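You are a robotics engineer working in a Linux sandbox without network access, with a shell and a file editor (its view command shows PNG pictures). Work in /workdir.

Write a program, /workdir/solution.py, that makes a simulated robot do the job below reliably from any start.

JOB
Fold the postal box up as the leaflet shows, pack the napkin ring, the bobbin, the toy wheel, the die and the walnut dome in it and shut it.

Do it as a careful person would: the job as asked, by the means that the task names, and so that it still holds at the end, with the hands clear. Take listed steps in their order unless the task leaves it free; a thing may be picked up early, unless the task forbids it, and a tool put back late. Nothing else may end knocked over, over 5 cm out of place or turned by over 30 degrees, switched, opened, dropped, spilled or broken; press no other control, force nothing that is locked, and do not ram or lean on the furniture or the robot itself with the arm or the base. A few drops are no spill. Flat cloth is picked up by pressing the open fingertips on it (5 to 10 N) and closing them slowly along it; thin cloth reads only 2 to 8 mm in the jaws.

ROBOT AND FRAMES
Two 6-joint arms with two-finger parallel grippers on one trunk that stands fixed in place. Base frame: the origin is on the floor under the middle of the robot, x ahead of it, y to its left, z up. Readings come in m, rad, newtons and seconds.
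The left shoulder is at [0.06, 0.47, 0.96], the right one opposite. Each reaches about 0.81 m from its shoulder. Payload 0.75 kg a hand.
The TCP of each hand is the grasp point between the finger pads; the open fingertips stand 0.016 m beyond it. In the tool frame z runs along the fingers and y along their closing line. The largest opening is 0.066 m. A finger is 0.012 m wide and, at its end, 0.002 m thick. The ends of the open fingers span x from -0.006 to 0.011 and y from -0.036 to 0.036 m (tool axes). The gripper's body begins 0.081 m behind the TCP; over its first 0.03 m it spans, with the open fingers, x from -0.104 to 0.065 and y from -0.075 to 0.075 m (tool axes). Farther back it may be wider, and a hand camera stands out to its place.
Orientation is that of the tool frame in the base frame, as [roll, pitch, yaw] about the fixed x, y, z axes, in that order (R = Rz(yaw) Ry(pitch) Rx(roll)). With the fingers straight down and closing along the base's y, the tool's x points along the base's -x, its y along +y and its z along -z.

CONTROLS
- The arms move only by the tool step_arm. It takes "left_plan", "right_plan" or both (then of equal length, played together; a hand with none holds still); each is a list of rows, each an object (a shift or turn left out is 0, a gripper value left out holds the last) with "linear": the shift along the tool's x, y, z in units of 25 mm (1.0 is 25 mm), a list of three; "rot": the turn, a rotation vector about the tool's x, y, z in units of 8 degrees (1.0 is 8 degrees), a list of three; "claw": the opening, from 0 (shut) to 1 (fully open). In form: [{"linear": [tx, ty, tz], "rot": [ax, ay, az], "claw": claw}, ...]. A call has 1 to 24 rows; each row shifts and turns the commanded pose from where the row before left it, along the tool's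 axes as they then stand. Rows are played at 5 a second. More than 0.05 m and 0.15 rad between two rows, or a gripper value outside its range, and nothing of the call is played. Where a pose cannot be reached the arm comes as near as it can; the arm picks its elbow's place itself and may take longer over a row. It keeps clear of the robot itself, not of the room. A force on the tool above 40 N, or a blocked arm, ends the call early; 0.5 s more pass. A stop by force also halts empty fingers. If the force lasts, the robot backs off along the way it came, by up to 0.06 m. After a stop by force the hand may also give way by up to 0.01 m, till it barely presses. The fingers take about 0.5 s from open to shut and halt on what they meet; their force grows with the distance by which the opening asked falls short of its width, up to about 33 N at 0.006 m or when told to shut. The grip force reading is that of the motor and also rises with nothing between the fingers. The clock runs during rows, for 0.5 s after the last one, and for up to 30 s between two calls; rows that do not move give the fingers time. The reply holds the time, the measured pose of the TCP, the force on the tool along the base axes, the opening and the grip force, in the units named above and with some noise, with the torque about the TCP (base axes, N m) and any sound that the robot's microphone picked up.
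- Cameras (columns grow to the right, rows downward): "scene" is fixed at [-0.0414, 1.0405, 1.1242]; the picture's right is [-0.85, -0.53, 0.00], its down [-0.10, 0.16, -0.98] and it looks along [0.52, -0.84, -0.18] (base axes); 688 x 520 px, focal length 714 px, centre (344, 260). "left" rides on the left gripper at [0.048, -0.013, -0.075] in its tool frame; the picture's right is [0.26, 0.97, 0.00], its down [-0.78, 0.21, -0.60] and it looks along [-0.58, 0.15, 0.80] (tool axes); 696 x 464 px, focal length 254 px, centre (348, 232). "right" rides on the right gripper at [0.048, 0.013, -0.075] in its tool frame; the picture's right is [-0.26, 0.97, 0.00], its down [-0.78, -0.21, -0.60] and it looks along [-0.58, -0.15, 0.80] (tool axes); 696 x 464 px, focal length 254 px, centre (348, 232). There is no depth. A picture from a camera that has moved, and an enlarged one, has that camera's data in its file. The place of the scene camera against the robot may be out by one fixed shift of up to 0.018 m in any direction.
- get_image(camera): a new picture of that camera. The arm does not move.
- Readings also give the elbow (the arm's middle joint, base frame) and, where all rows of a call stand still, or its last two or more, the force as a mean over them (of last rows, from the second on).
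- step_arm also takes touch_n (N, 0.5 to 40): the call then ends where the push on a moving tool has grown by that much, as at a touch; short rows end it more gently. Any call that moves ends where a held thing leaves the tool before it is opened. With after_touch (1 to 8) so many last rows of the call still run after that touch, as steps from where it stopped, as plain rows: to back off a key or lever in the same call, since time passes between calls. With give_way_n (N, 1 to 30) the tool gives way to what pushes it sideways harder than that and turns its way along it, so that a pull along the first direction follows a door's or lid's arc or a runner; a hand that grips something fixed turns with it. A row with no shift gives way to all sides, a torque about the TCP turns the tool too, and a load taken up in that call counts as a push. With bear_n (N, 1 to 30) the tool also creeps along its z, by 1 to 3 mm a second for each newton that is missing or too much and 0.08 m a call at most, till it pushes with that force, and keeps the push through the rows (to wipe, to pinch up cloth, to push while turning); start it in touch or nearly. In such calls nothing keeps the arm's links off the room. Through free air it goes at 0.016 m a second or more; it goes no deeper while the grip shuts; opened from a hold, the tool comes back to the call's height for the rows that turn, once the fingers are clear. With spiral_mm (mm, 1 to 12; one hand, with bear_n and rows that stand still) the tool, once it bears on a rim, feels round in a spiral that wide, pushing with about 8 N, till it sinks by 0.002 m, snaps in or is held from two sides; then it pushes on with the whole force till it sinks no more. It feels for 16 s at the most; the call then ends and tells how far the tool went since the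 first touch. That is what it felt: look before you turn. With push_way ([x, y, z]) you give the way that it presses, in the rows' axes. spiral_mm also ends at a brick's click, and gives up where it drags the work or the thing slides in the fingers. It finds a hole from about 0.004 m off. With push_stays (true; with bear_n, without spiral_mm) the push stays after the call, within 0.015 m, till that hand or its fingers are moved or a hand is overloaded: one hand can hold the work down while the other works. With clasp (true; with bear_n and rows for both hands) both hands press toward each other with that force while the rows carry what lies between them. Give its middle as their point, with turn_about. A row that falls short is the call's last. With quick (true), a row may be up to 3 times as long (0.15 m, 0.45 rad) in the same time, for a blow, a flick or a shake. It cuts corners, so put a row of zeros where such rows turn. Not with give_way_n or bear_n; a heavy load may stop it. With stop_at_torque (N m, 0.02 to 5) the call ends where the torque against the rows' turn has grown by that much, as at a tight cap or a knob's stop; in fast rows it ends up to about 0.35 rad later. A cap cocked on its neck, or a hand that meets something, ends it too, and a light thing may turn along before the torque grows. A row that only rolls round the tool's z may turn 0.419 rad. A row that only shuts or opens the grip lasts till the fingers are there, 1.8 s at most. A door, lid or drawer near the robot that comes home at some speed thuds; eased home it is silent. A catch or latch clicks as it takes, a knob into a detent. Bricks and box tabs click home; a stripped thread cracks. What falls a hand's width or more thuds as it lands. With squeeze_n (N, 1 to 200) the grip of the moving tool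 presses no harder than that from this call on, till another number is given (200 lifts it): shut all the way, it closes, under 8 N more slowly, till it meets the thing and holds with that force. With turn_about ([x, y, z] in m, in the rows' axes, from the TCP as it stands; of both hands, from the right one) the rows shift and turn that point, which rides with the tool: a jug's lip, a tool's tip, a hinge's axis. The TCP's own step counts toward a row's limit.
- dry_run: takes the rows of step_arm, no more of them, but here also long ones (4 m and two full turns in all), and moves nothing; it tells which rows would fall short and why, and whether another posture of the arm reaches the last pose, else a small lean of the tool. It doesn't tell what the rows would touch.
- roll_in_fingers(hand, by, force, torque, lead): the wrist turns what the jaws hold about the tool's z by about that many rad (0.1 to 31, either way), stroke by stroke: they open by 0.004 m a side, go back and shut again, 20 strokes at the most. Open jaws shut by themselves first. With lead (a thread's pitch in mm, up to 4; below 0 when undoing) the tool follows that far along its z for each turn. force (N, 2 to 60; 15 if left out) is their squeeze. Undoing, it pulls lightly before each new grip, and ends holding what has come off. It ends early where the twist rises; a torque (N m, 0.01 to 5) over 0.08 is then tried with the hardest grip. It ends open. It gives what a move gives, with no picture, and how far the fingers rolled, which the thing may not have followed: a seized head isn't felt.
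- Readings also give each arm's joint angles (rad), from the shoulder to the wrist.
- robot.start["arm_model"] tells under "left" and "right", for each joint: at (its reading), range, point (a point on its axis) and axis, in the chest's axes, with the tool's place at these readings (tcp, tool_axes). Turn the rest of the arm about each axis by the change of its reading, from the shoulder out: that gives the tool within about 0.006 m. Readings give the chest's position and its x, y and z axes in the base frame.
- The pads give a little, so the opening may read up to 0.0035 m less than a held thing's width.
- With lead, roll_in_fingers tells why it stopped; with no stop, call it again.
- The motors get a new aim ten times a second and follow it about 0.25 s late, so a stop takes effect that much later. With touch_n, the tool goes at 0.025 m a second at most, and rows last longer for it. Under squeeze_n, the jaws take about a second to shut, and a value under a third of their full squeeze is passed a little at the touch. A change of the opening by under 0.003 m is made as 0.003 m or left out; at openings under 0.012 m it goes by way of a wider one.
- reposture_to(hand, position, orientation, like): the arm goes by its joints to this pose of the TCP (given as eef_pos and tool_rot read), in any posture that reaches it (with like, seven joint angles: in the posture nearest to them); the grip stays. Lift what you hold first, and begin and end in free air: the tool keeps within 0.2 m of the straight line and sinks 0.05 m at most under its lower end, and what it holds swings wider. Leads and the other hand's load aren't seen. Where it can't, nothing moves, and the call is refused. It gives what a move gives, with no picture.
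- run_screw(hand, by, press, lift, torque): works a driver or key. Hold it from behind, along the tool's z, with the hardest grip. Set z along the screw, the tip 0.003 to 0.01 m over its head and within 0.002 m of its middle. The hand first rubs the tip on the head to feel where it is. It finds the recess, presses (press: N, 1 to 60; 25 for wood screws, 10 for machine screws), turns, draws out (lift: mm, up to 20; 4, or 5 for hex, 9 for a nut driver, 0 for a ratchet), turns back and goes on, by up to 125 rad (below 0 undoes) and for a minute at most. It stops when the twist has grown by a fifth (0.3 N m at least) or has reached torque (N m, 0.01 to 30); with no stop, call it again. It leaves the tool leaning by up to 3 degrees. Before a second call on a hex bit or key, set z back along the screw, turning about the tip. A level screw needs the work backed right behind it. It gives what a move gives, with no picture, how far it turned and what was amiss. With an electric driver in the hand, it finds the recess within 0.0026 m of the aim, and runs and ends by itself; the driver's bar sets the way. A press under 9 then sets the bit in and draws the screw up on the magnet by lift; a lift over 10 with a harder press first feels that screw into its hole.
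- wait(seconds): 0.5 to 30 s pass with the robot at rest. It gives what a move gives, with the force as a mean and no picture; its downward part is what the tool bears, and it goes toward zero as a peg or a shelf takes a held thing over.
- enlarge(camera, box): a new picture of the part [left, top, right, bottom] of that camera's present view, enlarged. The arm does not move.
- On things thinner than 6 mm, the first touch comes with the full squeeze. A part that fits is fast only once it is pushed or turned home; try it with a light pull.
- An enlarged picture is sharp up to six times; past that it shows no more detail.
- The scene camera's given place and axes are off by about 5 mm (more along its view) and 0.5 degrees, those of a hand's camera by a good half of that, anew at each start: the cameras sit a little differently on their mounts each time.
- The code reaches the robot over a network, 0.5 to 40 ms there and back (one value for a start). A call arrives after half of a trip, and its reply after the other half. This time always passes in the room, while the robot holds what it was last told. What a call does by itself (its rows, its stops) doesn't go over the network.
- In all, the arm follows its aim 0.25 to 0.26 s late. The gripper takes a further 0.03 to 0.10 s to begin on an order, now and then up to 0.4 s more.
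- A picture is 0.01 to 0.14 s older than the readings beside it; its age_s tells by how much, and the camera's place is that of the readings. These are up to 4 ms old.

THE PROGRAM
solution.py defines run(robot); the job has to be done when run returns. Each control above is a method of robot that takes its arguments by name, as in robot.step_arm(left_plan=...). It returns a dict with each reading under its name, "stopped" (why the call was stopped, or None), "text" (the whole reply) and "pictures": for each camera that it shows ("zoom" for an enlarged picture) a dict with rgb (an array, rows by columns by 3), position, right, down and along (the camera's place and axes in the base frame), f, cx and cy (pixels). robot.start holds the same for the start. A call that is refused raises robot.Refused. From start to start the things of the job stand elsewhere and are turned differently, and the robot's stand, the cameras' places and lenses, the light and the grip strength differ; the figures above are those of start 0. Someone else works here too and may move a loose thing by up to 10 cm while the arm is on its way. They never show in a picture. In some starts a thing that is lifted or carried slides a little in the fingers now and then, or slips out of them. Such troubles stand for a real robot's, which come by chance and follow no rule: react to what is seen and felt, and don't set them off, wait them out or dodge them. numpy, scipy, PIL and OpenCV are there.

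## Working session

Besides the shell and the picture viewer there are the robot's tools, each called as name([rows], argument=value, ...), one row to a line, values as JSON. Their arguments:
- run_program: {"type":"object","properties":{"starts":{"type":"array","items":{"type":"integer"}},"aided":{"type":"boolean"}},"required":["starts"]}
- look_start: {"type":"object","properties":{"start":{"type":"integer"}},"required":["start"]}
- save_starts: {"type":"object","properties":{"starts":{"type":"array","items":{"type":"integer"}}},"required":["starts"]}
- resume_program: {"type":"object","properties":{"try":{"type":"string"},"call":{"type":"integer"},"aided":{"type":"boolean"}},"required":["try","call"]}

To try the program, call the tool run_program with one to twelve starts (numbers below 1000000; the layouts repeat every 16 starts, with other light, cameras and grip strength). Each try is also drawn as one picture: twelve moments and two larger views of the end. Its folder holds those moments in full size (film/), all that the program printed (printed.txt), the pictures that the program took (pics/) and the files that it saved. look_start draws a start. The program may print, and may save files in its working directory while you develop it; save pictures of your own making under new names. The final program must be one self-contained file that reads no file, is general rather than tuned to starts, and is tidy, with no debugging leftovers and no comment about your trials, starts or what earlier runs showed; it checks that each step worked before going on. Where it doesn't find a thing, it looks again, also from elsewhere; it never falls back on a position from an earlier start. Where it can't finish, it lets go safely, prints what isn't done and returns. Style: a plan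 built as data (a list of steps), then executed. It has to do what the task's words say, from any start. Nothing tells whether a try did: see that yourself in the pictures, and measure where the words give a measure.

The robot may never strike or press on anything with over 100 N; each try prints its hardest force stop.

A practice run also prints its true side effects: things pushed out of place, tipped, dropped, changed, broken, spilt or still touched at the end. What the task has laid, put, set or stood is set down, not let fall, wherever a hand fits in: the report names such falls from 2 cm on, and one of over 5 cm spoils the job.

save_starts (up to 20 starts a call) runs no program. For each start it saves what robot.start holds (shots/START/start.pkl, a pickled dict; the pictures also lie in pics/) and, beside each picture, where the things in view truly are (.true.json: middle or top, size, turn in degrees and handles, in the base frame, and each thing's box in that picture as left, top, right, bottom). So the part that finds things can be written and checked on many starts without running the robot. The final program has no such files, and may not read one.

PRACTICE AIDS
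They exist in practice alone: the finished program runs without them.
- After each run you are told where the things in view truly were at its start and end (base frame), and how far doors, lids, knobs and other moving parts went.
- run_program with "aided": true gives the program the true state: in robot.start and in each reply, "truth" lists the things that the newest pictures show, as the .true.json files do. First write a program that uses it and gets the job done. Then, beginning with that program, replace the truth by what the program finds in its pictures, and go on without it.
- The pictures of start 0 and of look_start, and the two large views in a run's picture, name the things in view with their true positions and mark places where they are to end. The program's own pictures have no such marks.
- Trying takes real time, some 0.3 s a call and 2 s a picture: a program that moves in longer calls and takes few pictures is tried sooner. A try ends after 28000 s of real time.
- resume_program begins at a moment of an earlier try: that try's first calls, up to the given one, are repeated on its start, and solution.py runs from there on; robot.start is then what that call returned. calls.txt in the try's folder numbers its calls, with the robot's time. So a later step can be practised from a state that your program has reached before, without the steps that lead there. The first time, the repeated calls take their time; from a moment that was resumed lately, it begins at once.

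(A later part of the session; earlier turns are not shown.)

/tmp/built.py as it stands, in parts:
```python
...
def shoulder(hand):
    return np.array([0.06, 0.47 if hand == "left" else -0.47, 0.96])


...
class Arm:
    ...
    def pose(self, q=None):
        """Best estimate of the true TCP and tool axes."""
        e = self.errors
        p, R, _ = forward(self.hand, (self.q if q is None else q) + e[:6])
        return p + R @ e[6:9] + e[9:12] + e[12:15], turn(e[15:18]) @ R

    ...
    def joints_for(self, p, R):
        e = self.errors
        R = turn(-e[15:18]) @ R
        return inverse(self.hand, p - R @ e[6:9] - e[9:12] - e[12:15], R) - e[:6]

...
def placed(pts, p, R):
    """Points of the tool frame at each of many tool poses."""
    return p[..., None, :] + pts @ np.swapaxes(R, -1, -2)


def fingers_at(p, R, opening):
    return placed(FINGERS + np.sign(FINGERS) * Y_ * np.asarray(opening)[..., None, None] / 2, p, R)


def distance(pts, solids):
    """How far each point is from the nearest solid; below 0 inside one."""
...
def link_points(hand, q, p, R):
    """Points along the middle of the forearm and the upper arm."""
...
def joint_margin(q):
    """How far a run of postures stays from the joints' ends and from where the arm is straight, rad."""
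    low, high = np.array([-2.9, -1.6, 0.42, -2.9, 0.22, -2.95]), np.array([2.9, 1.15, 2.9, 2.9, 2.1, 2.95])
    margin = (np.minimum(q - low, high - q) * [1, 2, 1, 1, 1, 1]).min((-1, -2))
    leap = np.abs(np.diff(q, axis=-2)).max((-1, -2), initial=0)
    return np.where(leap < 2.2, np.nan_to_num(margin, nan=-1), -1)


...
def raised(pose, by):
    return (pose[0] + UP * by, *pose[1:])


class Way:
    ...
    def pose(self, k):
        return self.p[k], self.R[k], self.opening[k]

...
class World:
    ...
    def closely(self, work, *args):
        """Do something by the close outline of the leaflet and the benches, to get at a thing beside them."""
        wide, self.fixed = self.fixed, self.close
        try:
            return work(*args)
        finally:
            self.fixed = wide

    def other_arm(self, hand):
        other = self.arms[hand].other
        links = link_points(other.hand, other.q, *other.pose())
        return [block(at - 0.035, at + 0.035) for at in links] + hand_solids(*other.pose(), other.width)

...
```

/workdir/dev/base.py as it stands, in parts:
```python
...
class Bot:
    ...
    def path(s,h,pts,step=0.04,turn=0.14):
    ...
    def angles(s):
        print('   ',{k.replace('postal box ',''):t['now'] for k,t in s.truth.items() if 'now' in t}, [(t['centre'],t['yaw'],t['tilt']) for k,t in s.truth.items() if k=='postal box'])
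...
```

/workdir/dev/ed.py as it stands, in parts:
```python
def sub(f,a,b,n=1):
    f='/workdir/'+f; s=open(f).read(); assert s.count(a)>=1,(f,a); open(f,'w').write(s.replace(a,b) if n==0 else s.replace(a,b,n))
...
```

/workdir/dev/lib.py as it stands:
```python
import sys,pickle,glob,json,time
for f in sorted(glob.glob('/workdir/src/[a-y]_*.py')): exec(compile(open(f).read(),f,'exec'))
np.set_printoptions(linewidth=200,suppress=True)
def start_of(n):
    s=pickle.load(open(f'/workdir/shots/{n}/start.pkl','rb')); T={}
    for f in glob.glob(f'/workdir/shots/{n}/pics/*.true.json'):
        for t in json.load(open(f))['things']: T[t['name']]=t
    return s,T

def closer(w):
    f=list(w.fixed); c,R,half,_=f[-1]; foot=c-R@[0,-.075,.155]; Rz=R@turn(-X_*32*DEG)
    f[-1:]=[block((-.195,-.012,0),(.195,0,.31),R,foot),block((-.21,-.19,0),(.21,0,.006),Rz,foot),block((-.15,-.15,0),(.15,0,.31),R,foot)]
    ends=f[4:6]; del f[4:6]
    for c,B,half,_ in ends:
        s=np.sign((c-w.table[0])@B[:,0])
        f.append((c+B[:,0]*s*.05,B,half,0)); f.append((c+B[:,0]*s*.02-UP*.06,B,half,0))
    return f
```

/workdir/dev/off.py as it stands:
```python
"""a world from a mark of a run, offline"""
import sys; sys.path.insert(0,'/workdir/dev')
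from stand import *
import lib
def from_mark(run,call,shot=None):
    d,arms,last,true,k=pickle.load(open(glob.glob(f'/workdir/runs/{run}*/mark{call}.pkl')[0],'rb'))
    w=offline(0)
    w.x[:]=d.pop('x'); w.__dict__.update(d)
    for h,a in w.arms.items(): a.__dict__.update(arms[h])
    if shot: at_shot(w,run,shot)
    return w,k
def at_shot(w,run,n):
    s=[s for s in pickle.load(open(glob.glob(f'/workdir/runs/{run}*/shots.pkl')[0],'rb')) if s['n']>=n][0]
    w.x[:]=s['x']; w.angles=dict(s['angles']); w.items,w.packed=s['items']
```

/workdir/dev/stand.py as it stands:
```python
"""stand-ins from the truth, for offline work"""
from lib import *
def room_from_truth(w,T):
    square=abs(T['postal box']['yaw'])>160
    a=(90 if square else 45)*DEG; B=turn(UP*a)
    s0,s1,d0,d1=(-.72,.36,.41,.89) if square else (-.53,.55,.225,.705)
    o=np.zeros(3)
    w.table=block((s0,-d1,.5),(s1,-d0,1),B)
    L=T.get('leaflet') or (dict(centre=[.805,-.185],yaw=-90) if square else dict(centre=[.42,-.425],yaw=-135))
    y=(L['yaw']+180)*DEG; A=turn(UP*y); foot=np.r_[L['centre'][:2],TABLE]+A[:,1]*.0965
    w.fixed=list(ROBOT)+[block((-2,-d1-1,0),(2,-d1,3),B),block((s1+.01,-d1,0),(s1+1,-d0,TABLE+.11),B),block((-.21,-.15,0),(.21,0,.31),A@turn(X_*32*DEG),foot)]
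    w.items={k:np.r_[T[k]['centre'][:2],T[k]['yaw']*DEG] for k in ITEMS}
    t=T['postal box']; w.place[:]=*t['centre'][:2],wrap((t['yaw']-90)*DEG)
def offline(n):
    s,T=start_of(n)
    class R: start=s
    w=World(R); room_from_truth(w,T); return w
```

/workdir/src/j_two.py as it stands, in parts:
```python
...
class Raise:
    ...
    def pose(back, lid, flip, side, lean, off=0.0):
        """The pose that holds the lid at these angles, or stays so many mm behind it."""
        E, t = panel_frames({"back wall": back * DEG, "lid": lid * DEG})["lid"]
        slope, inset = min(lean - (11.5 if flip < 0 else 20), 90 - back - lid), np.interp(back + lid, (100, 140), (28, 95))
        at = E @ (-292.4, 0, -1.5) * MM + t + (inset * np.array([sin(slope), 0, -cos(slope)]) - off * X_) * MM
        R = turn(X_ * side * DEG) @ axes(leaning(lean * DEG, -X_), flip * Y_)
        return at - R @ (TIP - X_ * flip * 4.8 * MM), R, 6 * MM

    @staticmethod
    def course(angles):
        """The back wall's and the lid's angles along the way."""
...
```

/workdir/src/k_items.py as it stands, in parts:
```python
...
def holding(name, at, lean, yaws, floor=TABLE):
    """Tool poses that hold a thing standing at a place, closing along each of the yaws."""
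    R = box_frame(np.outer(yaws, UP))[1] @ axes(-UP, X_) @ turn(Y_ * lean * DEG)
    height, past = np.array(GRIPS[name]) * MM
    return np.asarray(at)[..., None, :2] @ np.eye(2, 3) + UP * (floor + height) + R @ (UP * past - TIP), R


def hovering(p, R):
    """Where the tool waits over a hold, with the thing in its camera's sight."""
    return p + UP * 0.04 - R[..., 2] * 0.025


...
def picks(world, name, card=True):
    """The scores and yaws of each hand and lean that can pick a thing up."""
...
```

```bash
cd /workdir && python dev/lg.py 121_start93 722 730 r; python dev/lg.py 121_start93 754 758 r;  python dev/lg.py 121_start93 783 786 r; sed -n 722,728p runs/121_start93/calls.txt | cut -c1-400; cat src/f_world.py
```

```text
725 r move 7 q [ 0.44  0.47  2.52  1.89  0.76 -2.19] miss [10 15  1 19 -4 -4] aim-q [ 13  11 -12  19   0  -1] s [ 1  1 -1  1  1 -1] b [ 0 -2 -1] F [-10 -21  30]
726 r move 18 q [ 0.44  0.47  2.53  1.9   0.75 -2.19] miss [ 157 -273 -387 -767  -52 1118] aim-q [ 160 -283 -399 -768  -50 1122] s [ 1  0 -1 -1  1  1] b [ 1  2 -1] F [-1  1  1]
730 r move 2 q [ 0.44  0.45  2.53  1.87  0.75 -2.16] miss [-1  4  6  0 -2 -4] aim-q [ -1 -35  -3  -1  -6   0] s [ 0 -1  0 -1 -1  1] b [ 1  2 -1] F [-1  0 -3]
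755 r move 6 q [ 0.46  0.44  2.44  1.48  0.67 -1.76] miss [ 4  6  1  7 -3  2] aim-q [  3   4 -10   9  -5   0] s [ 0  1 -1  1 -1 -1] b [ 0 -1 -1] F [ -7 -12  21]
756 r move 19 q [ 0.46  0.43  2.43  1.47  0.66 -1.74] miss [ 136 -195 -418 -632  193  942] aim-q [ 139 -192 -429 -634  196  945] s [ 1  1 -1 -1  1  1] b [0 1 0] F [1 0 1]
784 r move 6 q [ 0.43  0.47  2.52  1.87  0.76 -2.17] miss [  6   7   5  21   3 -12] aim-q [  8   5  -5  25   7 -13] s [ 1  1 -1  1  1 -1] b [ 0 -1  1] F [ -6 -11  18]
785 r move 19 q [ 0.44  0.47  2.52  1.89  0.74 -2.17] miss [ 150 -268 -386 -751  -34 1086] aim-q [ 152 -275 -398 -752  -31 1088] s [ 1  0 -1 -1  1  1] b [ 0  1 -1] F [-1  0  1]
722 1362.9 s step_arm
723 1363.6 s step_arm
724 1364.4 s step_arm
725 1366.3 s step_arm
726 1367.2 s step_arm
727 1368.1 s step_arm
728 1369.0 s step_arm


# ---------------------------------------------------------------- what the robot knows

LOCAL = np.r_[[0.7 * MM] * 3, [0.2 * DEG] * 3]                  # pose error that changes from place to place
ARM_ERRORS = np.r_[np.array([1.2, 0.6, 0.9, 3.5, 2, 3]) * DEG, [1 * MM] * 3, [2.5 * MM] * 3, LOCAL]
HANDS = ("left", "right")
SEARCHES = (0.04, 9), (0.14, 45), (0.3, 180)                    # how far round a place the box is searched: m, degrees
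SIGHT = unit([-0.13, 0, 1])                                     # where a hand camera sees clear of the fingers
ITEMS = {"napkin ring": (42, 28), "bobbin": (34, 32), "toy wheel": (41, 20), "die": (30, 30),
         "walnut dome": (40, 28)}                               # width and height, mm


def arm_covariance(hand):
    """The covariance of an arm's errors. Its joints' offsets turn the hand far more than they shift it."""
    P, J = np.diag(ARM_ERRORS ** 2), forward(hand, np.array([0.7, 0.6, 1.4, 0, 1.1, 0.7]))[2][:3]
    shift = np.c_[J, np.zeros((3, 12))]
    return P - P @ shift.T @ np.linalg.solve(shift @ P @ shift.T + np.eye(3) * (5 * MM) ** 2, shift @ P)


def box_frame(place):
    """Origin and axes of the box frame for a place (x, y, heading), or for many."""
    x, y, heading = np.moveaxis(np.asarray(place, float), -1, 0)
    c, s, zero = np.cos(heading), np.sin(heading), 0 * x
    B = np.stack([np.stack(row, -1) for row in ((c, -s, zero), (s, c, zero), (zero, zero, zero + 1))], -2)
    return np.stack([x, y, zero + TABLE + HALF], -1), B


def rest_pose(hand):
    return tool_at(np.r_[shoulder(hand)[:2] + (0.22, 0), 1.08], -UP, Y_, 0, OPEN)


def item_solid(name, at, floor=TABLE):
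    width, height = np.array(ITEMS[name]) * MM
    radius = width / 2 * (1.35 if name == "die" else 1)
    return block((-radius, -radius, 0), (radius, radius, height), origin=np.r_[at[:2], floor], corner=radius)


def spreads(angles, free, spread):
    """How far each panel may be from where it is believed to be."""
    loose = {NAMES[k] for name in free for k in CARRIED[name]} | {name for name in angles if abs(angles[name]) > 4 * DEG}
    return np.array([spread if name in free else 4 if "ear" in name and PANELS[name]["parent"] in loose else
                     1.2 if name in loose else 0.4 for name in NAMES[1:]]) * DEG


class World:
    """The arms, the box and the things round it; one filter follows the arms' errors and the box's place."""

    def __init__(self, robot):
        self.robot = robot
        self.x = np.zeros(39)
        self.P = block_diag(*map(arm_covariance, HANDS), np.zeros((3, 3)))
        self.arms = {hand: Arm(robot, hand, self.x[18 * k:18 * k + 18]) for k, hand in enumerate(HANDS)}
        self.arms["left"].other, self.arms["right"].other = self.arms["right"], self.arms["left"]
        self.angles = dict.fromkeys(NAMES[1:], 0.0)
        self.table = None                                       # the top as a solid
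        self.fixed = list(ROBOT)                                # solids to keep clear of
        self.close = None                                       # the same without room to spare
        self.items = {}                                         # x, y and turn of each thing that lies on the table
        self.packed = {}                                        # the same of each that lies in the box, box frame
        self.casts = {}                                         # of each camera's pictures

    @property
    def place(self):
        return self.x[36:]

    def to_base(self, pose):
        t, B = box_frame(self.place)
        return (t + B @ pose[0], B @ pose[1], *pose[2:])

    def to_box(self, pose):
        t, B = box_frame(self.place)
        return ((pose[0] - t) @ B, B.T @ pose[1], *pose[2:])

    def point_in_box(self, at):
        t, B = box_frame(self.place)
        return (at - t) @ B

    def boxed(self, at):
        """Whether a place of the table lies between the box's four walls."""
        return self.angles["front wall"] > 60 * DEG and np.abs(self.point_in_box(np.r_[at[:2], 0])[:2]).max() < 0.078

    def disturbed(self, shift=5 * MM, spin=2 * DEG):
        """The box may have moved by about so much."""
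        self.P[36:, 36:] += np.diag([shift, shift, spin]) ** 2

    def record(self, name, at):
        """Record where a thing is, on the table or in the box."""
        self.items[name] = at
        if self.boxed(at):
            self.packed[name] = np.r_[self.point_in_box(self.items.pop(name) * [1, 1, 0])[:2], at[2] - self.place[2]]

    def contents(self):
        """Where the things in the box are in the base frame."""
        return {name: at @ box_frame(self.place)[1].T + self.place for name, at in self.packed.items()}

    def camera(self, hand, pose=None):
        """Where a hand's camera is, or would be at a pose of the tool."""
        arm = self.arms[hand]
        p, R = pose[:2] if pose else arm.pose()
        return p + R @ arm.mount[0], R @ arm.mount[1]

    def picture(self, hand):
        """A new picture with its colour cast, which stays near that camera's usual one."""
        pic, casts = self.robot.get_image(camera=hand)["pictures"][hand], self.casts.setdefault(hand, [])
        casts.append(cast_of(pic))
        return {**pic, "cast": np.clip(casts[-1], np.median(casts) - 0.04, np.median(casts) + 0.04)}

    def fit(self, hand, view, angles, free=(), spread=8):
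        """Fit the card's silhouette in a hand's picture. Gives the fit and what the filter needs to take it in."""
        arm, k = self.arms[hand], 18 * HANDS.index(hand)
        keep, arm.travel, near = np.exp(-arm.travel / 0.7), 0.0, slice(k + 12, k + 18)
        self.x[near] *= keep
        self.P[near] *= keep
        self.P[:, near] *= keep
        self.P[near, near] += np.diag(LOCAL ** 2) * (1 - keep ** 2)
        (p, R), (t, B), c = arm.pose(), box_frame(self.place), self.camera(hand)[0]
        H, lever = np.zeros((6, 39)), np.eye(6)
        lever[:3, 3:] = -skew(c - p)
        H[:, k:k + 6], H[:, near] = lever @ forward(hand, arm.q)[2], lever
        H[:3, k + 6:k + 9], H[:3, k + 9:k + 12] = R, np.eye(3)
        H[0, 36] = H[1, 37] = H[5, 38] = -1
        H[:3, 38] = -cross(UP, c - t)
        H = np.vstack([B.T @ H[:3], B.T @ H[3:]])
        prior = np.diag(np.r_[np.zeros(6), spreads(angles, free, spread)] ** 2)
        prior[:6, :6] = S = H @ self.P @ H.T + np.diag([0.2 * MM] * 3 + [0.05 * DEG] * 3) ** 2
        fit = view.fit(*self.to_box(self.camera(hand)), angles, prior)
        return fit and dict(fit, gain=self.P @ H.T @ np.linalg.inv(S), prior=S)

    def take_in(self, fit):
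        self.x += fit["gain"] @ fit["x"][:6]
        self.P -= fit["gain"] @ (fit["prior"] - fit["cov"][:6, :6]) @ fit["gain"].T
        self.angles = fit["angles"]

    # ---- moves in free air

    def obstacles(self, hand, but=None, arms=True, thick=4 * MM):
        """All solids that this arm has to keep clear of; with no thickness given to the card, the box is left out."""
        t, B = box_frame(self.place)
        solids = [(t + B @ c, B @ R, half, 0) for c, R, half, _ in panel_solids(self.angles, thick)]
        solids = self.fixed + (solids + [item_solid(*item) for item in self.contents().items()]) * (thick > 0)
        solids += [item_solid(name, at) for name, at in self.items.items() if name != but]
        return solids + self.other_arm(hand) * arms

    def closely(self, work, *args):
        """Do something by the close outline of the leaflet and the benches, to get at a thing beside them."""
        wide, self.fixed = self.fixed, self.close
        try:
            return work(*args)
        finally:
            self.fixed = wide

    def other_arm(self, hand):
        other = self.arms[hand].other
        links = link_points(other.hand, other.q, *other.pose())
        return [block(at - 0.035, at + 0.035) for at in links] + hand_solids(*other.pose(), other.width)

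    def crowded(self, hand, pose):
        """Whether the other arm is in the way of a hand that goes to this pose."""
        return distance(placed(BODY, *pose[:2]), self.other_arm(hand)).min() < 0.05

    def gaps(self, hand, p, R, opening):
        """How far the arm stays from everything at each of these tool poses."""
        solids = self.obstacles(hand)
        pts = np.concatenate([placed(BODY, p, R), fingers_at(p, R, opening)], -2)
        links = link_points(hand, np.nan_to_num(self.arms[hand].joints_for(p, R)), p, R)
        return np.minimum(np.minimum(distance(pts, solids), pts[..., 2] - TABLE).min(-1),
                          distance(links, solids).min(-1) - 0.035)

    def travel(self, hand, pose):
        """Bring a hand to a pose (p, R, opening) of the base frame, over whatever stands between."""
        arm = self.arms[hand]
        start, end = arm.goal, arm.joints_for(*pose[:2])
        if np.isnan(end).any():
            raise Failed(f"out of the {hand} arm's reach")
        best = None
        for up in (0, 0.12, 0.25, 0.4, 0.6, 0.85):
            for back in (0, 0.35, 0.7)[:3 if up else 1]:
                lift = up * np.array([0, -1, back, 0, 0.3 * back, 0])
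                corners = np.array([start, lifted(start, lift), lifted(end, lift), end])
                qs = np.vstack([np.linspace(a, b, int(np.abs(b - a).max() / 0.06) + 2)
                                for a, b in zip(corners, corners[1:])])
                p, R = (np.array(part) for part in zip(*map(arm.pose, qs)))
                gaps = self.gaps(hand, p, R, max(arm.width, pose[2]))
                ends = np.min([gaps[k] + 0.3 * np.linalg.norm(p - p[k], axis=1) + 0.015 * np.abs(qs - qs[k]).max(1)
                               for k in (0, -1)], 0)
                short = (np.minimum(ends - 3 * MM, 35 * MM) - gaps).max()
                if best is None or short < best[0] - 2 * MM:
                    best = short, gaps.min() - min(gaps[0], gaps[-1], 0), corners[1:]
            if best[0] <= 0:
                break
        if best[1] < -2 * MM:
            raise Failed(f"the {hand} arm has no free way")
        arm.swing(best[2], pose[2])

    def passage(self, hand, name, start, end, lowest, slack=0.0):
        """Poses that carry a thing between two holds, round the raised lid and no higher than need be, to a least height."""
        arm, solids = self.arms[hand], self.obstacles(hand, name, arms=False)
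        (p0, R0), (p1, R1), ups = start, end, np.array([15, 30, 46, 62]) * MM
        spin = wrap(np.arctan2(*(R1 @ R0.T)[1::-1, 0]))
        tip0, tip1, ts = p0 + R0 @ TIP, p1 + R1 @ TIP, np.linspace(0, 1, 25)[:, None]
        side, best = cross(UP, unit(tip1 - tip0 + 1e-6)), (-9, None)
        for bulge, whole in product((0, 0.06, -0.06, 0.12, -0.12, 0.2, -0.2), (0, -np.sign(spin))):
            tips = tip0 + (tip1 - tip0) * ts + side * bulge * np.sin(np.pi * ts)
            R = box_frame(ts * UP * (spin + 2 * np.pi * whole))[1] @ R0
            p = tips - R @ TIP + ups[:, None, None] * UP
            load = tips * [1, 1, 0] + (TABLE + ups[:, None, None] + 0.034) * UP
            gaps = np.min([distance(placed(BODY, p, R), solids).min(2) - 0.012, distance(load, solids) - 0.034,
                           distance(fingers_at(p, R, ITEMS[name][0] * MM), solids).min(2) - 0.005], 0)
            k = np.minimum(gaps, 0.005).argmax(0)
            k[-1] = max(k[-1], np.searchsorted(ups, lowest))
            k = np.max([np.pad(k, 2, "edge")[n:n + len(k)] for n in range(5)], 0), np.arange(len(k))
            q = arm.joints_for(p[k], R)
            if joint_margin(q) > -0.05 - 5 * slack and np.abs(q[-1] - arm.joints_for(p[k][-1], R1)).max() < 0.1:
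                score = min(gaps[k].min(), 0.004) - 0.01 * abs(bulge) - 0.002 * abs(whole)
                best = max(best, (score, list(zip(p[k], R))), key=lambda option: option[0])
            if best[0] > 0.003:
                break
        return best[1] if best[0] > -0.012 - slack else None

    def rest(self, hand):
        """Draw an arm back over the robot's deck."""
        if np.linalg.norm(self.arms[hand].pose()[0] - rest_pose(hand)[0]) > 0.03 and not self.arms[hand].load:
            self.travel(hand, rest_pose(hand))

    def vantages(self, hand, target, reach, tilts, lowest=0.0):
        """Tool poses from which a hand's camera sees a point from so far, with how far the joints have to go."""
        arm = self.arms[hand]
        sights = [leaning(tilt * DEG, level(side * DEG)) for tilt in tilts for side in range(0, 360, 30 if tilt else 360)]
        clear = axes(SIGHT, arm.mount[1][:, 0]).T
        R = np.array([axes(sight, level(yaw * DEG)) @ clear for sight in sights for yaw in range(0, 360, 20)])
        p = target - reach * R @ SIGHT - R @ arm.mount[0]
        q = arm.joints_for(p, R)
        far = (np.abs(q - arm.goal) * [1, 1, 1, 0.5, 0.5, 0.5]).max(1)
        i = np.flatnonzero((joint_margin(q[:, None]) > 0.08) & (p[:, 2] > lowest))
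        i = i[self.gaps(hand, p[i], R[i], OPEN) > 0.025] if len(i) else i
        return [((p[k], R[k], OPEN), far[k]) for k in i[np.argsort(far[i])]]

    # ---- looking at the box

    def explain(self, hand, view, free, spread):
        """The better of two fits: from the believed angles, and from those that cover most of the card."""
        fit = self.fit(hand, view, self.angles, free, spread)
        if free and (spread > 5 or not (fit and fit["sound"])):
            camera = (fit["c"], fit["R"]) if fit and fit["sound"] else self.to_box(self.camera(hand))
            angles = view.scan(*camera, fit["angles"] if fit and fit["sound"] else self.angles, list(free))
            other = self.fit(hand, view, angles, free, 8)
            if other and (not fit or (other["sound"], other["cover"] - 150) > (fit["sound"], fit["cover"])
                          or other["cover"] > 1.12 * fit["cover"] + 300):
                return other
        return fit

    def match(self, hand, view, free=(), spread=8, searches=SEARCHES[:2]):
        """Take in what a picture shows of the box, searching for it if need be. Tells whether it was made out."""
        fit, kept = self.explain(hand, view, free, spread), (self.place.copy(), self.P.copy())
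        for span, swing in searches:
            if fit and fit["sound"]:
                break
            score, place = search_box(view, *self.camera(hand), self.angles, kept[0], span, swing)
            if score > 0.25:
                self.place[:] = place
                self.disturbed(12 * MM, 4 * DEG)
                fit = self.explain(hand, view, free, spread)
                if not (fit and fit["sound"] and fit["count"] > 70):
                    fit, self.place[:], self.P = None, kept[0], kept[1].copy()
        seen(self, hand, fit, free)
        if fit and fit["sound"]:
            self.take_in(fit)
        return bool(fit and fit["sound"])

    def look(self, hand, free=(), held=()):
        """Check and refine the box's place from where the hand is; held are the bodies in its fingers."""
        view, was = View(self.picture(hand)), self.place.copy()
        view.hide(grown(view.drawn(*self.camera(hand), held), 10))
        if not self.match(hand, view, free, 3):
            card, ground = view.cover(*self.to_box(self.camera(hand)), self.angles)
            if ground > 0.2 * card + 1000:
                raise Moved("the box is not where it was")
        if np.linalg.norm((self.place - was) * [1, 1, 0.15]) > 0.022:
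            raise Moved("the box has moved")

    def viewpoints(self, hand, free):
        """Poses to see the box from, first those that tell most about its place and these panels' angles."""
        arm, options, (t, B) = self.arms[hand], [], box_frame(self.place)
        sprung = {**self.angles, "back wall": 45 * DEG, "lid": 25 * DEG}         # a lid that has not stayed shut
        states = [self.angles] + [sprung] * ("lid" in free and bool(self.packed))
        watched = np.isin(EDGE_PANEL, CARRIED[free[-1]] if free else range(8))
        pts = np.vstack([edge_points(angles, watched)[0] for angles in states])
        screens = [((c - t) @ B, B.T @ R, *size) for c, R, *size in self.fixed + self.other_arm(hand)]
        sweep = [block((-0.3, -0.08, 0), (0.1, 0.08, 0.22), B, t)] * ("lid" in free)
        for reach in (0.24, 0.32):
            near = self.vantages(hand, t + B @ pts.mean(0) * 0.8, reach, (0, 18, 36, 52), TABLE + 0.11)
            near = [(pose, far) for pose, far in near if distance(fingers_at(*pose), sweep).min() > 0][:130]
            for pose, far in near[:10] + near[10::3]:
                camera = self.to_box(self.camera(hand, pose))
                options.append((sum(arm.view.doubt(*camera, angles, free, screens) for angles in states) + 0.8 * far, pose))
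        return sorted(options, key=lambda option: option[0])

    def inspect(self, hand, free=()):
        """Measure the box's place and these panels' angles, from elsewhere and with the other hand if need be."""
        tried = []
        for attempt, hand in enumerate([hand, hand, self.arms[hand].other.hand, hand]):
            kept = self.place.copy()
            if attempt:
                self.rest(self.arms[hand].other.hand)
            if attempt == 3:
                self.rest(hand)
                self.search_scene()
            options = [option for option in self.viewpoints(hand, free)
                       if all(np.linalg.norm(option[1][0] - at) > 0.1 for at in tried[-2:] * (attempt < 3))]
            if options:
                self.travel(hand, options[0][1])
                tried.append(options[0][1][0])
                believed = self.angles                          # a view chosen for quite other angles is not trusted
                if measure(self, hand, free, options[0][0], SEARCHES[:2 + (attempt > 1)]) and (
                        attempt or all(abs(self.angles[name] - believed[name]) < 20 * DEG for name in free)):
                    return
        self.place[:] = kept
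        raise Failed("the box can't be made out")

    def search_scene(self, *earlier):
        """Find the box anew with the scene camera, or in an earlier picture that shows more of it."""
        score, place = max((search_box(View(pic), *stated_camera(pic), self.angles, self.place, 0.9, 180)
                            for pic in (self.picture("scene"), *earlier)), key=lambda found: found[0])
        if score > 0.2:
            self.place[:] = place
        self.disturbed(40 * MM, 8 * DEG)
```

```bash
cd /workdir && cat > /tmp/r93.py <<'E'
import sys; sys.path.insert(0,'/workdir/dev')
from off import *
np.set_printoptions(linewidth=200,suppress=True,precision=3)
w,k=from_mark('121_start93',700,718)
arm=w.arms['right']
print('place',w.place, {n:round(a/DEG) for n,a in w.angles.items()})
print('table',w.table)
for s in w.fixed: print('fixed',s[0],s[2],np.degrees(np.arctan2(s[1][1,0],s[1][0,0])).round())
print(w.items)
for q in ([0.44,0.47,2.52,1.89,0.76,-2.19],[0.46,0.44,2.44,1.48,0.67,-1.76]):
    q=np.array(q); p,R=arm.pose(q)
    print('p',p,'R',R.round(2).tolist())
    body=placed(BODY,p,R); L=link_points('right',q,p,R)
    print('body min z',body[:,2].min(), body[body[:,2].argmin()], 'links',L.round(3).tolist())
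    for i,s in enumerate(w.fixed): print(i, distance(body,[s]).min().round(3), distance(L,[s]).min().round(3))
    print('other', distance(body,w.other_arm('right')).min())
E
python /tmp/r93.py; ls runs/121_start93/film
```

```text
place [0.463 0.027 0.924] {'right side': 89, 'right front ear': 90, 'right back ear': 90, 'left side': 90, 'left front ear': 90, 'left back ear': 89, 'front wall': 91, 'wall top': 90, 'inner wall': 90, 'back wall': 8, 'lid': 0, 'right lid wing': 95, 'left lid wing': 103, 'lid flap': 60}
table (array([ 0.308, -0.325,  0.791]), array([[ 0.71 , -0.704,  0.   ],
       [ 0.704,  0.71 ,  0.   ],
       [ 0.   ,  0.   ,  1.   ]]), array([0.564, 0.244, 0.25 ]), 0.0)
fixed [-0.058  0.     0.813] [0.241 0.61  0.033] 0.0
fixed [0.06  0.47  0.885] [0.09  0.09  0.045] 0.0
fixed [ 0.06  -0.47   0.885] [0.09  0.09  0.045] 0.0
fixed [ 0.858 -0.828  1.591] [2.   0.5  1.15] 45.0
fixed [-0.45  -1.078  0.296] [0.495 0.244 0.555] 45.0
fixed [1.067 0.428 0.296] [0.495 0.244 0.555] 45.0
fixed [ 0.471 -0.447  0.832] [0.21  0.075 0.155] 45.0
{'toy wheel': array([ 0.636, -0.149, -1.309]), 'bobbin': array([ 0.65 , -0.078,  2.356]), 'die': array([ 0.539, -0.162,  0.   ]), 'walnut dome': array([ 0.575, -0.09 ,  0.   ]), 'napkin ring': array([ 0.607, -0.034,  2.356])}
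p [ 0.275 -0.233  0.759] R [[-0.7, -0.72, 0.03], [-0.5, 0.52, 0.69], [-0.51, 0.46, -0.72]]
body min z 0.7662775375598236 [ 0.313 -0.332  0.766] links [[0.231, -0.389, 1.2], [0.238, -0.386, 1.151], [0.244, -0.383, 1.101], [0.25, -0.38, 1.052], [0.256, -0.377, 1.003], [0.263, -0.374, 0.953], [0.269, -0.371, 0.904], [0.197, -0.405, 1.152], [0.163, -0.422, 1.104]]
0 0.021 0.086
1 0.634 0.776
2 0.098 0.122
3 0.204 0.239
4 0.479 0.403
5 0.474 0.634
6 0.054 0.13
other 0.15640165
p [ 0.269 -0.238  0.756] R [[-0.71, -0.7, -0.1], [-0.61, 0.53, 0.59], [-0.36, 0.48, -0.8]]
body min z 0.7706773820916548 [ 0.314 -0.332  0.771] links [[0.223, -0.389, 1.206], [0.234, -0.384, 1.158], [0.245, -0.378, 1.109], [0.256, -0.372, 1.061], [0.267, -0.367, 1.013], [0.278, -0.361, 0.965], [0.289, -0.356, 0.916], [0.191, -0.405, 1.157], [0.158, -0.422, 1.108]]
0 0.026 0.106
1 0.63 0.767
2 0.121 0.131
3 0.203 0.236
4 0.502 0.399
5 0.457 0.609
6 0.055 0.134
other 0.14156656
00_0s.png
01_52s.png
02_129s.png
03_192s.png
04_306s.png
05_475s.png
06_728s.png
07_947s.png
08_1171s.png
09_1366s.png
10_1686s.png
11_1992s.png
```

```bash
cd /workdir && cat > /tmp/e1.py <<'E'
import sys; sys.path.insert(0,'/workdir/dev')
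from ed import *
sub('src/j_two.py','''        return at - R @ (TIP - X_ * flip * 4.8 * MM), R, 6 * MM

    @staticmethod
    def course''','''        pose = at - R @ (TIP - X_ * flip * 4.8 * MM), R, 6 * MM
        return raised(pose, max(0, 5 * MM - fingers_at(*pose)[:, 2].min()))

    @staticmethod
    def course''')
E
python /tmp/e1.py; grep -n -A22 "\[26\]" runs/121_start92/out.txt | cut -c1-260 | head -40; grep -n -A14 "\[27\]" runs/121_start92/out.txt | cut -c1-260 | head -30; grep -n "walnut" runs/121_start92/out.txt | cut -c1-200 | head -20
cat > /tmp/r92.py <<'E'
import sys; sys.path.insert(0,'/workdir/dev')
from off import *
np.set_printoptions(linewidth=200,suppress=True,precision=3)
w,k=from_mark('121_start92',899)
print(w.place,w.items,w.packed,{n:round(a/DEG) for n,a in w.angles.items()})
for card in (True,False):
    print({k:round(s.max(),2) for k,(s,y) in picks(w,'walnut dome',card).items()})
print('closely',{k:round(s.max(),2) for k,(s,y) in w.closely(picks,w,'walnut dome').items()})
for s in w.fixed: print('fixed',s[0],s[2],np.degrees(np.arctan2(s[1][1,0],s[1][0,0])).round())
print(w.table)
E
python /tmp/r92.py
```

```text
455:MARK 883 1694s 1332s  [26] pack the die
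456-  route from [0.306 0.347] 56 -> here left cost 0.00 score 0.59 {} 
457-  888 spot die 0.93 moved [0.  0.7] err [-1.6 -1.4] {'wal': 9.6, 'die': 2.6}
458- 891 took die: r tips [-100.4 -236.9 12.4] [-126.7 -224.2 12.1] lag [-2. 2.1 -2.5] F [-3. 2. 3.] w 29.2/0.0 sq 16
459-   T 894 {die: (0.508, -0.022, 0.818, 1)}
460-  894 look r n 71 good 1.00 dx [-0.2  0.1 -0.2] err [0.7 0.7] -0.1 
461- 898 left die: r tips [ 46. -13.3 71.8] [ 5.4 -40.6 72.1] lag [0.6 1.3 4. ] F [ 6. -1. -2.] w 49.0/49.2 sq 0
462-   T 899 {front wall: 90, die: (0.509, -0.021, 0.758, 0)}
463-  899 packed ['napkin ring', 'bobbin', 'toy wheel', 'die']  []
464-MARK 899 1730s 1349s  [27] pack the walnut dome
465-  route from [0.306 0.347] 56 -> here left cost 0.00 score -1.41 {} 
466-  route from [0.306 0.347] 56 -> here left cost 0.00 score -1.41 {} 
467-Trying to pack the walnut dome: there is no place for the box where the hands can do this.
468-  doubt 8.8  904 look r n 241 good 0.89 dx [ 0.3  1.1 -0. ] err [ 1.4 -0.3] -0.1 {'back wall': (27, 29), 'lid': (1, -1)}
469-  907 look r n 118 good 0.99 dx [ 0.  -0.1 -0.3] err [ 1.4 -0.3] -0.1 
470-  items wal 1.6 0.94 [0.1 0.3]
471-  route from [0.306 0.348] 56 -> here left cost 0.00 score -1.41 {} 
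472-  route from [0.306 0.348] 56 -> here left cost 0.00 score -1.41 {} 
473-Trying to pack the walnut dome: there is no place for the box where the hands can do this.
474-  doubt 8.1  910 look r n 356 good 0.94 dx [-2.4 -0.5  0.3] err [1.  2.2] 0.1 {'back wall': (28, 29), 'lid': (1, -1)}
475-  913 look r n 137 good 0.96 dx [ 1.2  1.  -0.4] err [1.2 1.1] -0.1 
476-  items wal 2.4 0.92 [0.3 0.4]
477-  route from [0.307 0.347] 56 -> here left cost 0.00 score -1.41 {} 
464:MARK 899 1730s 1349s  [27] pack the walnut dome
465-  route from [0.306 0.347] 56 -> here left cost 0.00 score -1.41 {} 
466-  route from [0.306 0.347] 56 -> here left cost 0.00 score -1.41 {} 
467-Trying to pack the walnut dome: there is no place for the box where the hands can do this.
468-  doubt 8.8  904 look r n 241 good 0.89 dx [ 0.3  1.1 -0. ] err [ 1.4 -0.3] -0.1 {'back wall': (27, 29), 'lid': (1, -1)}
469-  907 look r n 118 good 0.99 dx [ 0.  -0.1 -0.3] err [ 1.4 -0.3] -0.1 
470-  items wal 1.6 0.94 [0.1 0.3]
471-  route from [0.306 0.348] 56 -> here left cost 0.00 score -1.41 {} 
472-  route from [0.306 0.348] 56 -> here left cost 0.00 score -1.41 {} 
473-Trying to pack the walnut dome: there is no place for the box where the hands can do this.
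474-  doubt 8.1  910 look r n 356 good 0.94 dx [-2.4 -0.5  0.3] err [1.  2.2] 0.1 {'back wall': (28, 29), 'lid': (1, -1)}
475-  913 look r n 137 good 0.96 dx [ 1.2  1.  -0.4] err [1.2 1.1] -0.1 
476-  items wal 2.4 0.92 [0.3 0.4]
477-  route from [0.307 0.347] 56 -> here left cost 0.00 score -1.41 {} 
478-  route from [0.307 0.347] 56 -> here left cost 0.00 score -1.41 {} 
1:   T 4 {box: (0.277, -0.226, 45.0, 0), napkin ring: (0.415, -0.021, 0.754, 0), bobbin: (0.515, 0.066, 0.756, 0), toy wheel: (0.492, -0.065, 0.75, 0), die: (0.546, -0.118, 0.755, 0), walnut dome: (0.
38:   T 77 {die: (0.585, -0.249, 0.755, 0), walnut dome: (0.647, 0.02, 0.754, 0)}
464:MARK 899 1730s 1349s  [27] pack the walnut dome
467:Trying to pack the walnut dome: there is no place for the box where the hands can do this.
473:Trying to pack the walnut dome: there is no place for the box where the hands can do this.
479:Trying to pack the walnut dome: there is no place for the box where the hands can do this.
485:Trying to pack the walnut dome: there is no place for the box where the hands can do this.
491:Trying to pack the walnut dome: there is no place for the box where the hands can do this.
497:Trying to pack the walnut dome: there is no place for the box where the hands can do this.
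503:Trying to pack the walnut dome: there is no place for the box where the hands can do this.
509:Trying to pack the walnut dome: there is no place for the box where the hands can do this.
519:lib.Failed: could not pack the walnut dome
[ 0.462 -0.029  0.975] {'walnut dome': array([0.647, 0.02 , 0.   ])} {'napkin ring': array([-0.038, -0.034, -0.189]), 'bobbin': array([-0.003,  0.   ,  1.644]), 'toy wheel': array([-0.04 ,  0.035,  0.594]), 'die': array([ 0.033, -0.034,  0.595])} {'right side': 89, 'right front ear': 90, 'right back ear': 89, 'left side': 91, 'left front ear': 90, 'left back ear': 88, 'front wall': 90, 'wall top': 90, 'inner wall': 90, 'back wall': 28, 'lid': 0, 'right lid wing': 103, 'left lid wing': 97, 'lid flap': 57}
{}
{}
closely {}
fixed [-0.058  0.     0.813] [0.241 0.61  0.033] 0.0
fixed [0.06  0.47  0.885] [0.09  0.09  0.045] 0.0
fixed [ 0.06  -0.47   0.885] [0.09  0.09  0.045] 0.0
fixed [ 0.866 -0.815  1.591] [2.   0.5  1.15] 45.0
fixed [-0.443 -1.068  0.296] [0.495 0.246 0.555] 45.0
fixed [1.067 0.44  0.296] [0.495 0.246 0.555] 45.0
fixed [ 0.435 -0.479  0.832] [0.21  0.075 0.155] 43.0
(array([ 0.312, -0.314,  0.791]), array([[ 0.708, -0.706,  0.   ],
       [ 0.706,  0.708,  0.   ],
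       [ 0.   ,  0.   ,  1.   ]]), array([0.562, 0.246, 0.25 ]), 0.0)
```

```bash
cd /workdir && sed -n 1,42p runs/121_start92/out.txt | cut -c1-420; cat >> /tmp/r92.py <<'E'
name='walnut dome'
at=w.items[name]
print([np.linalg.norm(at[:2]-shoulder(h)[:2]) for h in HANDS], [distance(np.r_[at[:2],0.76][None],[s]).round(3) for s in w.fixed], distance(np.r_[at[:2],0.76][None],[w.table]))
for hand in HANDS:
  for lean in LEANS:
    p,R=holding(name,at,lean,YAWS); p2=np.stack([p,hovering(p,R)],1); R2=np.stack([R,R],1)
    q=w.arms[hand].joints_for(p2,R2); m=joint_margin(q)
    if m.max()>-0.2: print(hand,lean,m.max().round(2), q[m.argmax()].round(2).tolist())
E
python /tmp/r92.py | tail -22
```

```text
   T 4 {box: (0.277, -0.226, 45.0, 0), napkin ring: (0.415, -0.021, 0.754, 0), bobbin: (0.515, 0.066, 0.756, 0), toy wheel: (0.492, -0.065, 0.75, 0), die: (0.546, -0.118, 0.755, 0), walnut dome: (0.606, -0.071, 0.754, 0)}
  7 look r n 129 good 1.00 dx [14.1  1.5 -0.8] err [-1.4  4.4] 1.8 
  9 look r n 224 good 1.00 dx [ 1.1  3.  -0.4] err [0.4 4.1] 0.5 
  14 look l n 201 good 1.00 dx [-0.6  4.6  2.3] err [1.7 3. ] 0.3 
  room angle 45.3 before 0.158 behind 0.338 ends [-0.6   0.52] leaflet 0.35 [ 0.34  -0.368  0.74 ] 224
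  items wal 1.8 0.94 [0.8 5.5] toy 2.1 0.92 [-1.7  3.5] bob 2.7 0.89 [-2.2  6. ] die 2.9 0.90 [-1.2  3. ] nap 6.9 0.75 [-3.2  3. ]
  doubt 1.0  16 look l n 170 good 1.00 dx [ 1.6 -0.2 -0.9] err [1. 3.] -0.1 
  room angle 44.9 before 0.158 behind 0.338 ends [-0.6   0.52] leaflet 0.37 [ 0.336 -0.368  0.74 ] 223
  items wal 1.7 0.95 [1.5 3. ] toy 2.0 0.92 [-1.  2.] bob 2.3 0.91 [-1.5  3.5] die 2.8 0.90 [-0.5  1.5] nap 6.6 0.76 [-1.5  2. ]
  doubt 1.1  20 look r n 156 good 1.00 dx [ 2.   1.2 -0.9] err [-0.4  1.4] -0.1 
  room angle 44.9 before 0.158 behind 0.334 ends [-0.6   0.52] leaflet 0.37 [ 0.336 -0.372  0.74 ] 223
  items wal 1.8 0.95 [-0.1  3.1] toy 2.1 0.92 [-2.1  2.6] bob 2.2 0.91 [-2.6  3.6] die 3.0 0.89 [-1.6  1.6] nap 7.2 0.74 [-2.6  2.1]
  24 look r n 86 good 0.99 dx [-0.2  0.3 -0.1] err [-0.4  1.5] -0.1 
  items bob 1.9 0.93 [-1.6 -0. ] toy 2.2 0.92 [-0.6 -0.5] die 2.8 0.92 [-1.6  0.5] nap 7.4 0.75 [-1.1 -0.5]
  26 look r n 226 good 1.00 dx [1.1 0.6 0.1] err [-1.5  1.2] -0.3 
  items wal 1.8 0.93 [ 1.  -0.7] bob 1.9 0.93 [-0.5  0.3] toy 2.1 0.92 [-1.  -0.2] die 2.8 0.92 [-0.5  0.8] nap 7.4 0.75 [-0.  -0.2]
MARK 26 60s 57s  [0] fold the right side to 24 degrees
  route from [0.036 0.354] 45 -> [0.207 0.302] 45 right cost 0.00 score 1.30 {'most': 44} (1, 0)
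  28 spot napkin ring 0.87 moved [0. 0.] err [-0.  -0.2] {'wal': 31.1, 'toy': 25.7, 'bob': 31.6, 'die': 29.3, 'nap': 4.4}
 31 took napkin ring: r tips [237.1 29.7 9. ] [257.3 64.8 9.2] lag [-2.5 -0.3 -1.9] F [-3. -1. 2.] w 40.5/0.0 sq 17
 37 left napkin ring: r tips [ 252.1 -209.6 67.3] [ 294.7 -166.8 67.3] lag [ 2.9 -0.2 4.5] F [ 7. -1. -1.] w 60.5/60.5 sq 0
  route from [0.036 0.354] 45 -> [0.207 0.302] 45 right cost 0.00 score 1.30 {'most': 44} (1, 0)
   T 39 {napkin ring: (0.612, -0.163, 0.754, 0)}
  39 spot toy wheel 0.96 moved [ 0.8 -0.7] err [-0.2 -0.9] {'wal': 8.2, 'toy': 1.2, 'bob': 14.1, 'die': 8.8, 'nap': 20.1}
 42 took toy wheel: r tips [250.1 -53.2 2.6] [278.1 -25. 2.3] lag [1.8 0.8 3.2] F [-2. 0. 2.] w 39.8/0.0 sq 16
 48 left toy wheel: r tips [ 169.5 -158.1 64.1] [ 227.3 -142.7 63.5] lag [1.7 0.6 3.1] F [ 0. -0. -2.] w 59.8/59.8 sq 0
  route from [0.036 0.354] 45 -> [0.207 0.302] 45 right cost 0.00 score 1.30 {'most': 44} (1, 0)
   T 51 {toy wheel: (0.527, -0.194, 0.75, 0)}
  51 spot bobbin 0.89 moved [ 0.  -1.5] err [-0.5 -1.2] {'wal': 15.8, 'toy': 15.4, 'bob': 3.0, 'die': 14.8, 'nap': 15.6}
 54 took bobbin: r tips [381.2 54.8 19.2] [381.3 22.5 19.3] lag [-1.1 0.7 -0.2] F [-6. -1. 2.] w 32.3/0.0 sq 16
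 60 left bobbin: r tips [ 325.8 -225.4 72.9] [ 299.8 -270.9 72.7] lag [ 0.3 -0.3 4.9] F [ 6. -1. -3.] w 52.4/52.3 sq 0
  route from [0.036 0.354] 45 -> [0.207 0.302] 45 right cost 0.00 score 1.30 {'most': 44} (1, 0)
   T 64 {bobbin: (0.684, -0.174, 0.756, 0)}
  64 spot die 0.94 moved [ 0.7 -2.3] err [ 0.2 -1.5] {'wal': 11.4, 'toy': 6.4, 'bob': 14.7, 'die': 2.5, 'nap': 25.6}
 67 took die: r tips [ 264.9 -128.3 12.9] [ 279.6 -103.1 13.1] lag [-2.5 -0.1 -3.2] F [-1. -0. 2.] w 29.2/0.0 sq 17
 73 left die: r tips [ 179.6 -217.8 69.9] [ 227.3 -230.4 69.3] lag [ 0.7 -0. 3.9] F [ 0. -1. -2.] w 49.3/49.2 sq 0
  route from [0.036 0.354] 45 -> [0.187 0.326] 45 right cost 0.00 score 1.30 {'most': 44} (1, 0)
   T 77 {die: (0.585, -0.249, 0.755, 0), walnut dome: (0.647, 0.02, 0.754, 0)}
  77 look r n 44 good 1.00 dx [ 0.2 -0.8  0.4] err [-1.9  1.2] -0.3 
 83 drag: r tips [ 47.6 -25.4 0.3] [ -7.5 -24.8 0.5] lag [0.6 0.3 1.1] F [-8. -1. 13.] w 55.1/56.0 sq 0
 84 drag: r tips [ 96.1 -16.9 0.6] [ 41. -16.8 0.7] lag [-0.1 0.8 0.8] F [-9. -2. 15.] w 55.1/56.0 sq 0
 85 drag: r tips [143.6 -6.4 0.7] [88.5 -6.2 0.8] lag [ 0.1 -1. 0.7] F [-9. -0. 10.] w 55.1/56.0 sq 0
[ 0.462 -0.029  0.975] {'walnut dome': array([0.647, 0.02 , 0.   ])} {'napkin ring': array([-0.038, -0.034, -0.189]), 'bobbin': array([-0.003,  0.   ,  1.644]), 'toy wheel': array([-0.04 ,  0.035,  0.594]), 'die': array([ 0.033, -0.034,  0.595])} {'right side': 89, 'right front ear': 90, 'right back ear': 89, 'left side': 91, 'left front ear': 90, 'left back ear': 88, 'front wall': 90, 'wall top': 90, 'inner wall': 90, 'back wall': 28, 'lid': 0, 'right lid wing': 103, 'left lid wing': 97, 'lid flap': 57}
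{}
{}
closely {}
fixed [-0.058  0.     0.813] [0.241 0.61  0.033] 0.0
fixed [0.06  0.47  0.885] [0.09  0.09  0.045] 0.0
fixed [ 0.06  -0.47   0.885] [0.09  0.09  0.045] 0.0
fixed [ 0.866 -0.815  1.591] [2.   0.5  1.15] 45.0
fixed [-0.443 -1.068  0.296] [0.495 0.246 0.555] 45.0
fixed [1.067 0.44  0.296] [0.495 0.246 0.555] 45.0
fixed [ 0.435 -0.479  0.832] [0.21  0.075 0.155] 43.0
(array([ 0.312, -0.314,  0.791]), array([[ 0.708, -0.706,  0.   ],
       [ 0.706,  0.708,  0.   ],
       [ 0.   ,  0.   ,  1.   ]]), array([0.562, 0.246, 0.25 ]), 0.0)
[np.float64(0.7396411291971262), np.float64(0.764636514953348)] [array([0.464], dtype=float32), array([0.65], dtype=float32), array([0.675], dtype=float32), array([0.245], dtype=float32), array([1.], dtype=float32), array([0.099], dtype=float32), array([0.285], dtype=float32)] [-0.089]
left 49 -0.15 [[0.69, 1.22, 0.76, -0.38, 0.33, -2.65], [0.7, 1.01, 0.98, -0.41, 0.32, -2.62]]
left -49 -0.17 [[0.69, 1.24, 0.71, -0.35, 0.36, 0.45], [0.69, 1.02, 0.95, -0.38, 0.34, 0.49]]
left 56 -0.1 [[0.69, 1.2, 0.89, -1.0, 0.16, -2.03], [0.7, 1.0, 1.11, -1.13, 0.15, -1.9]]
left -56 -0.1 [[0.69, 1.2, 0.86, -0.89, 0.17, 0.99], [0.7, 1.0, 1.09, -1.01, 0.16, 1.12]]
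```

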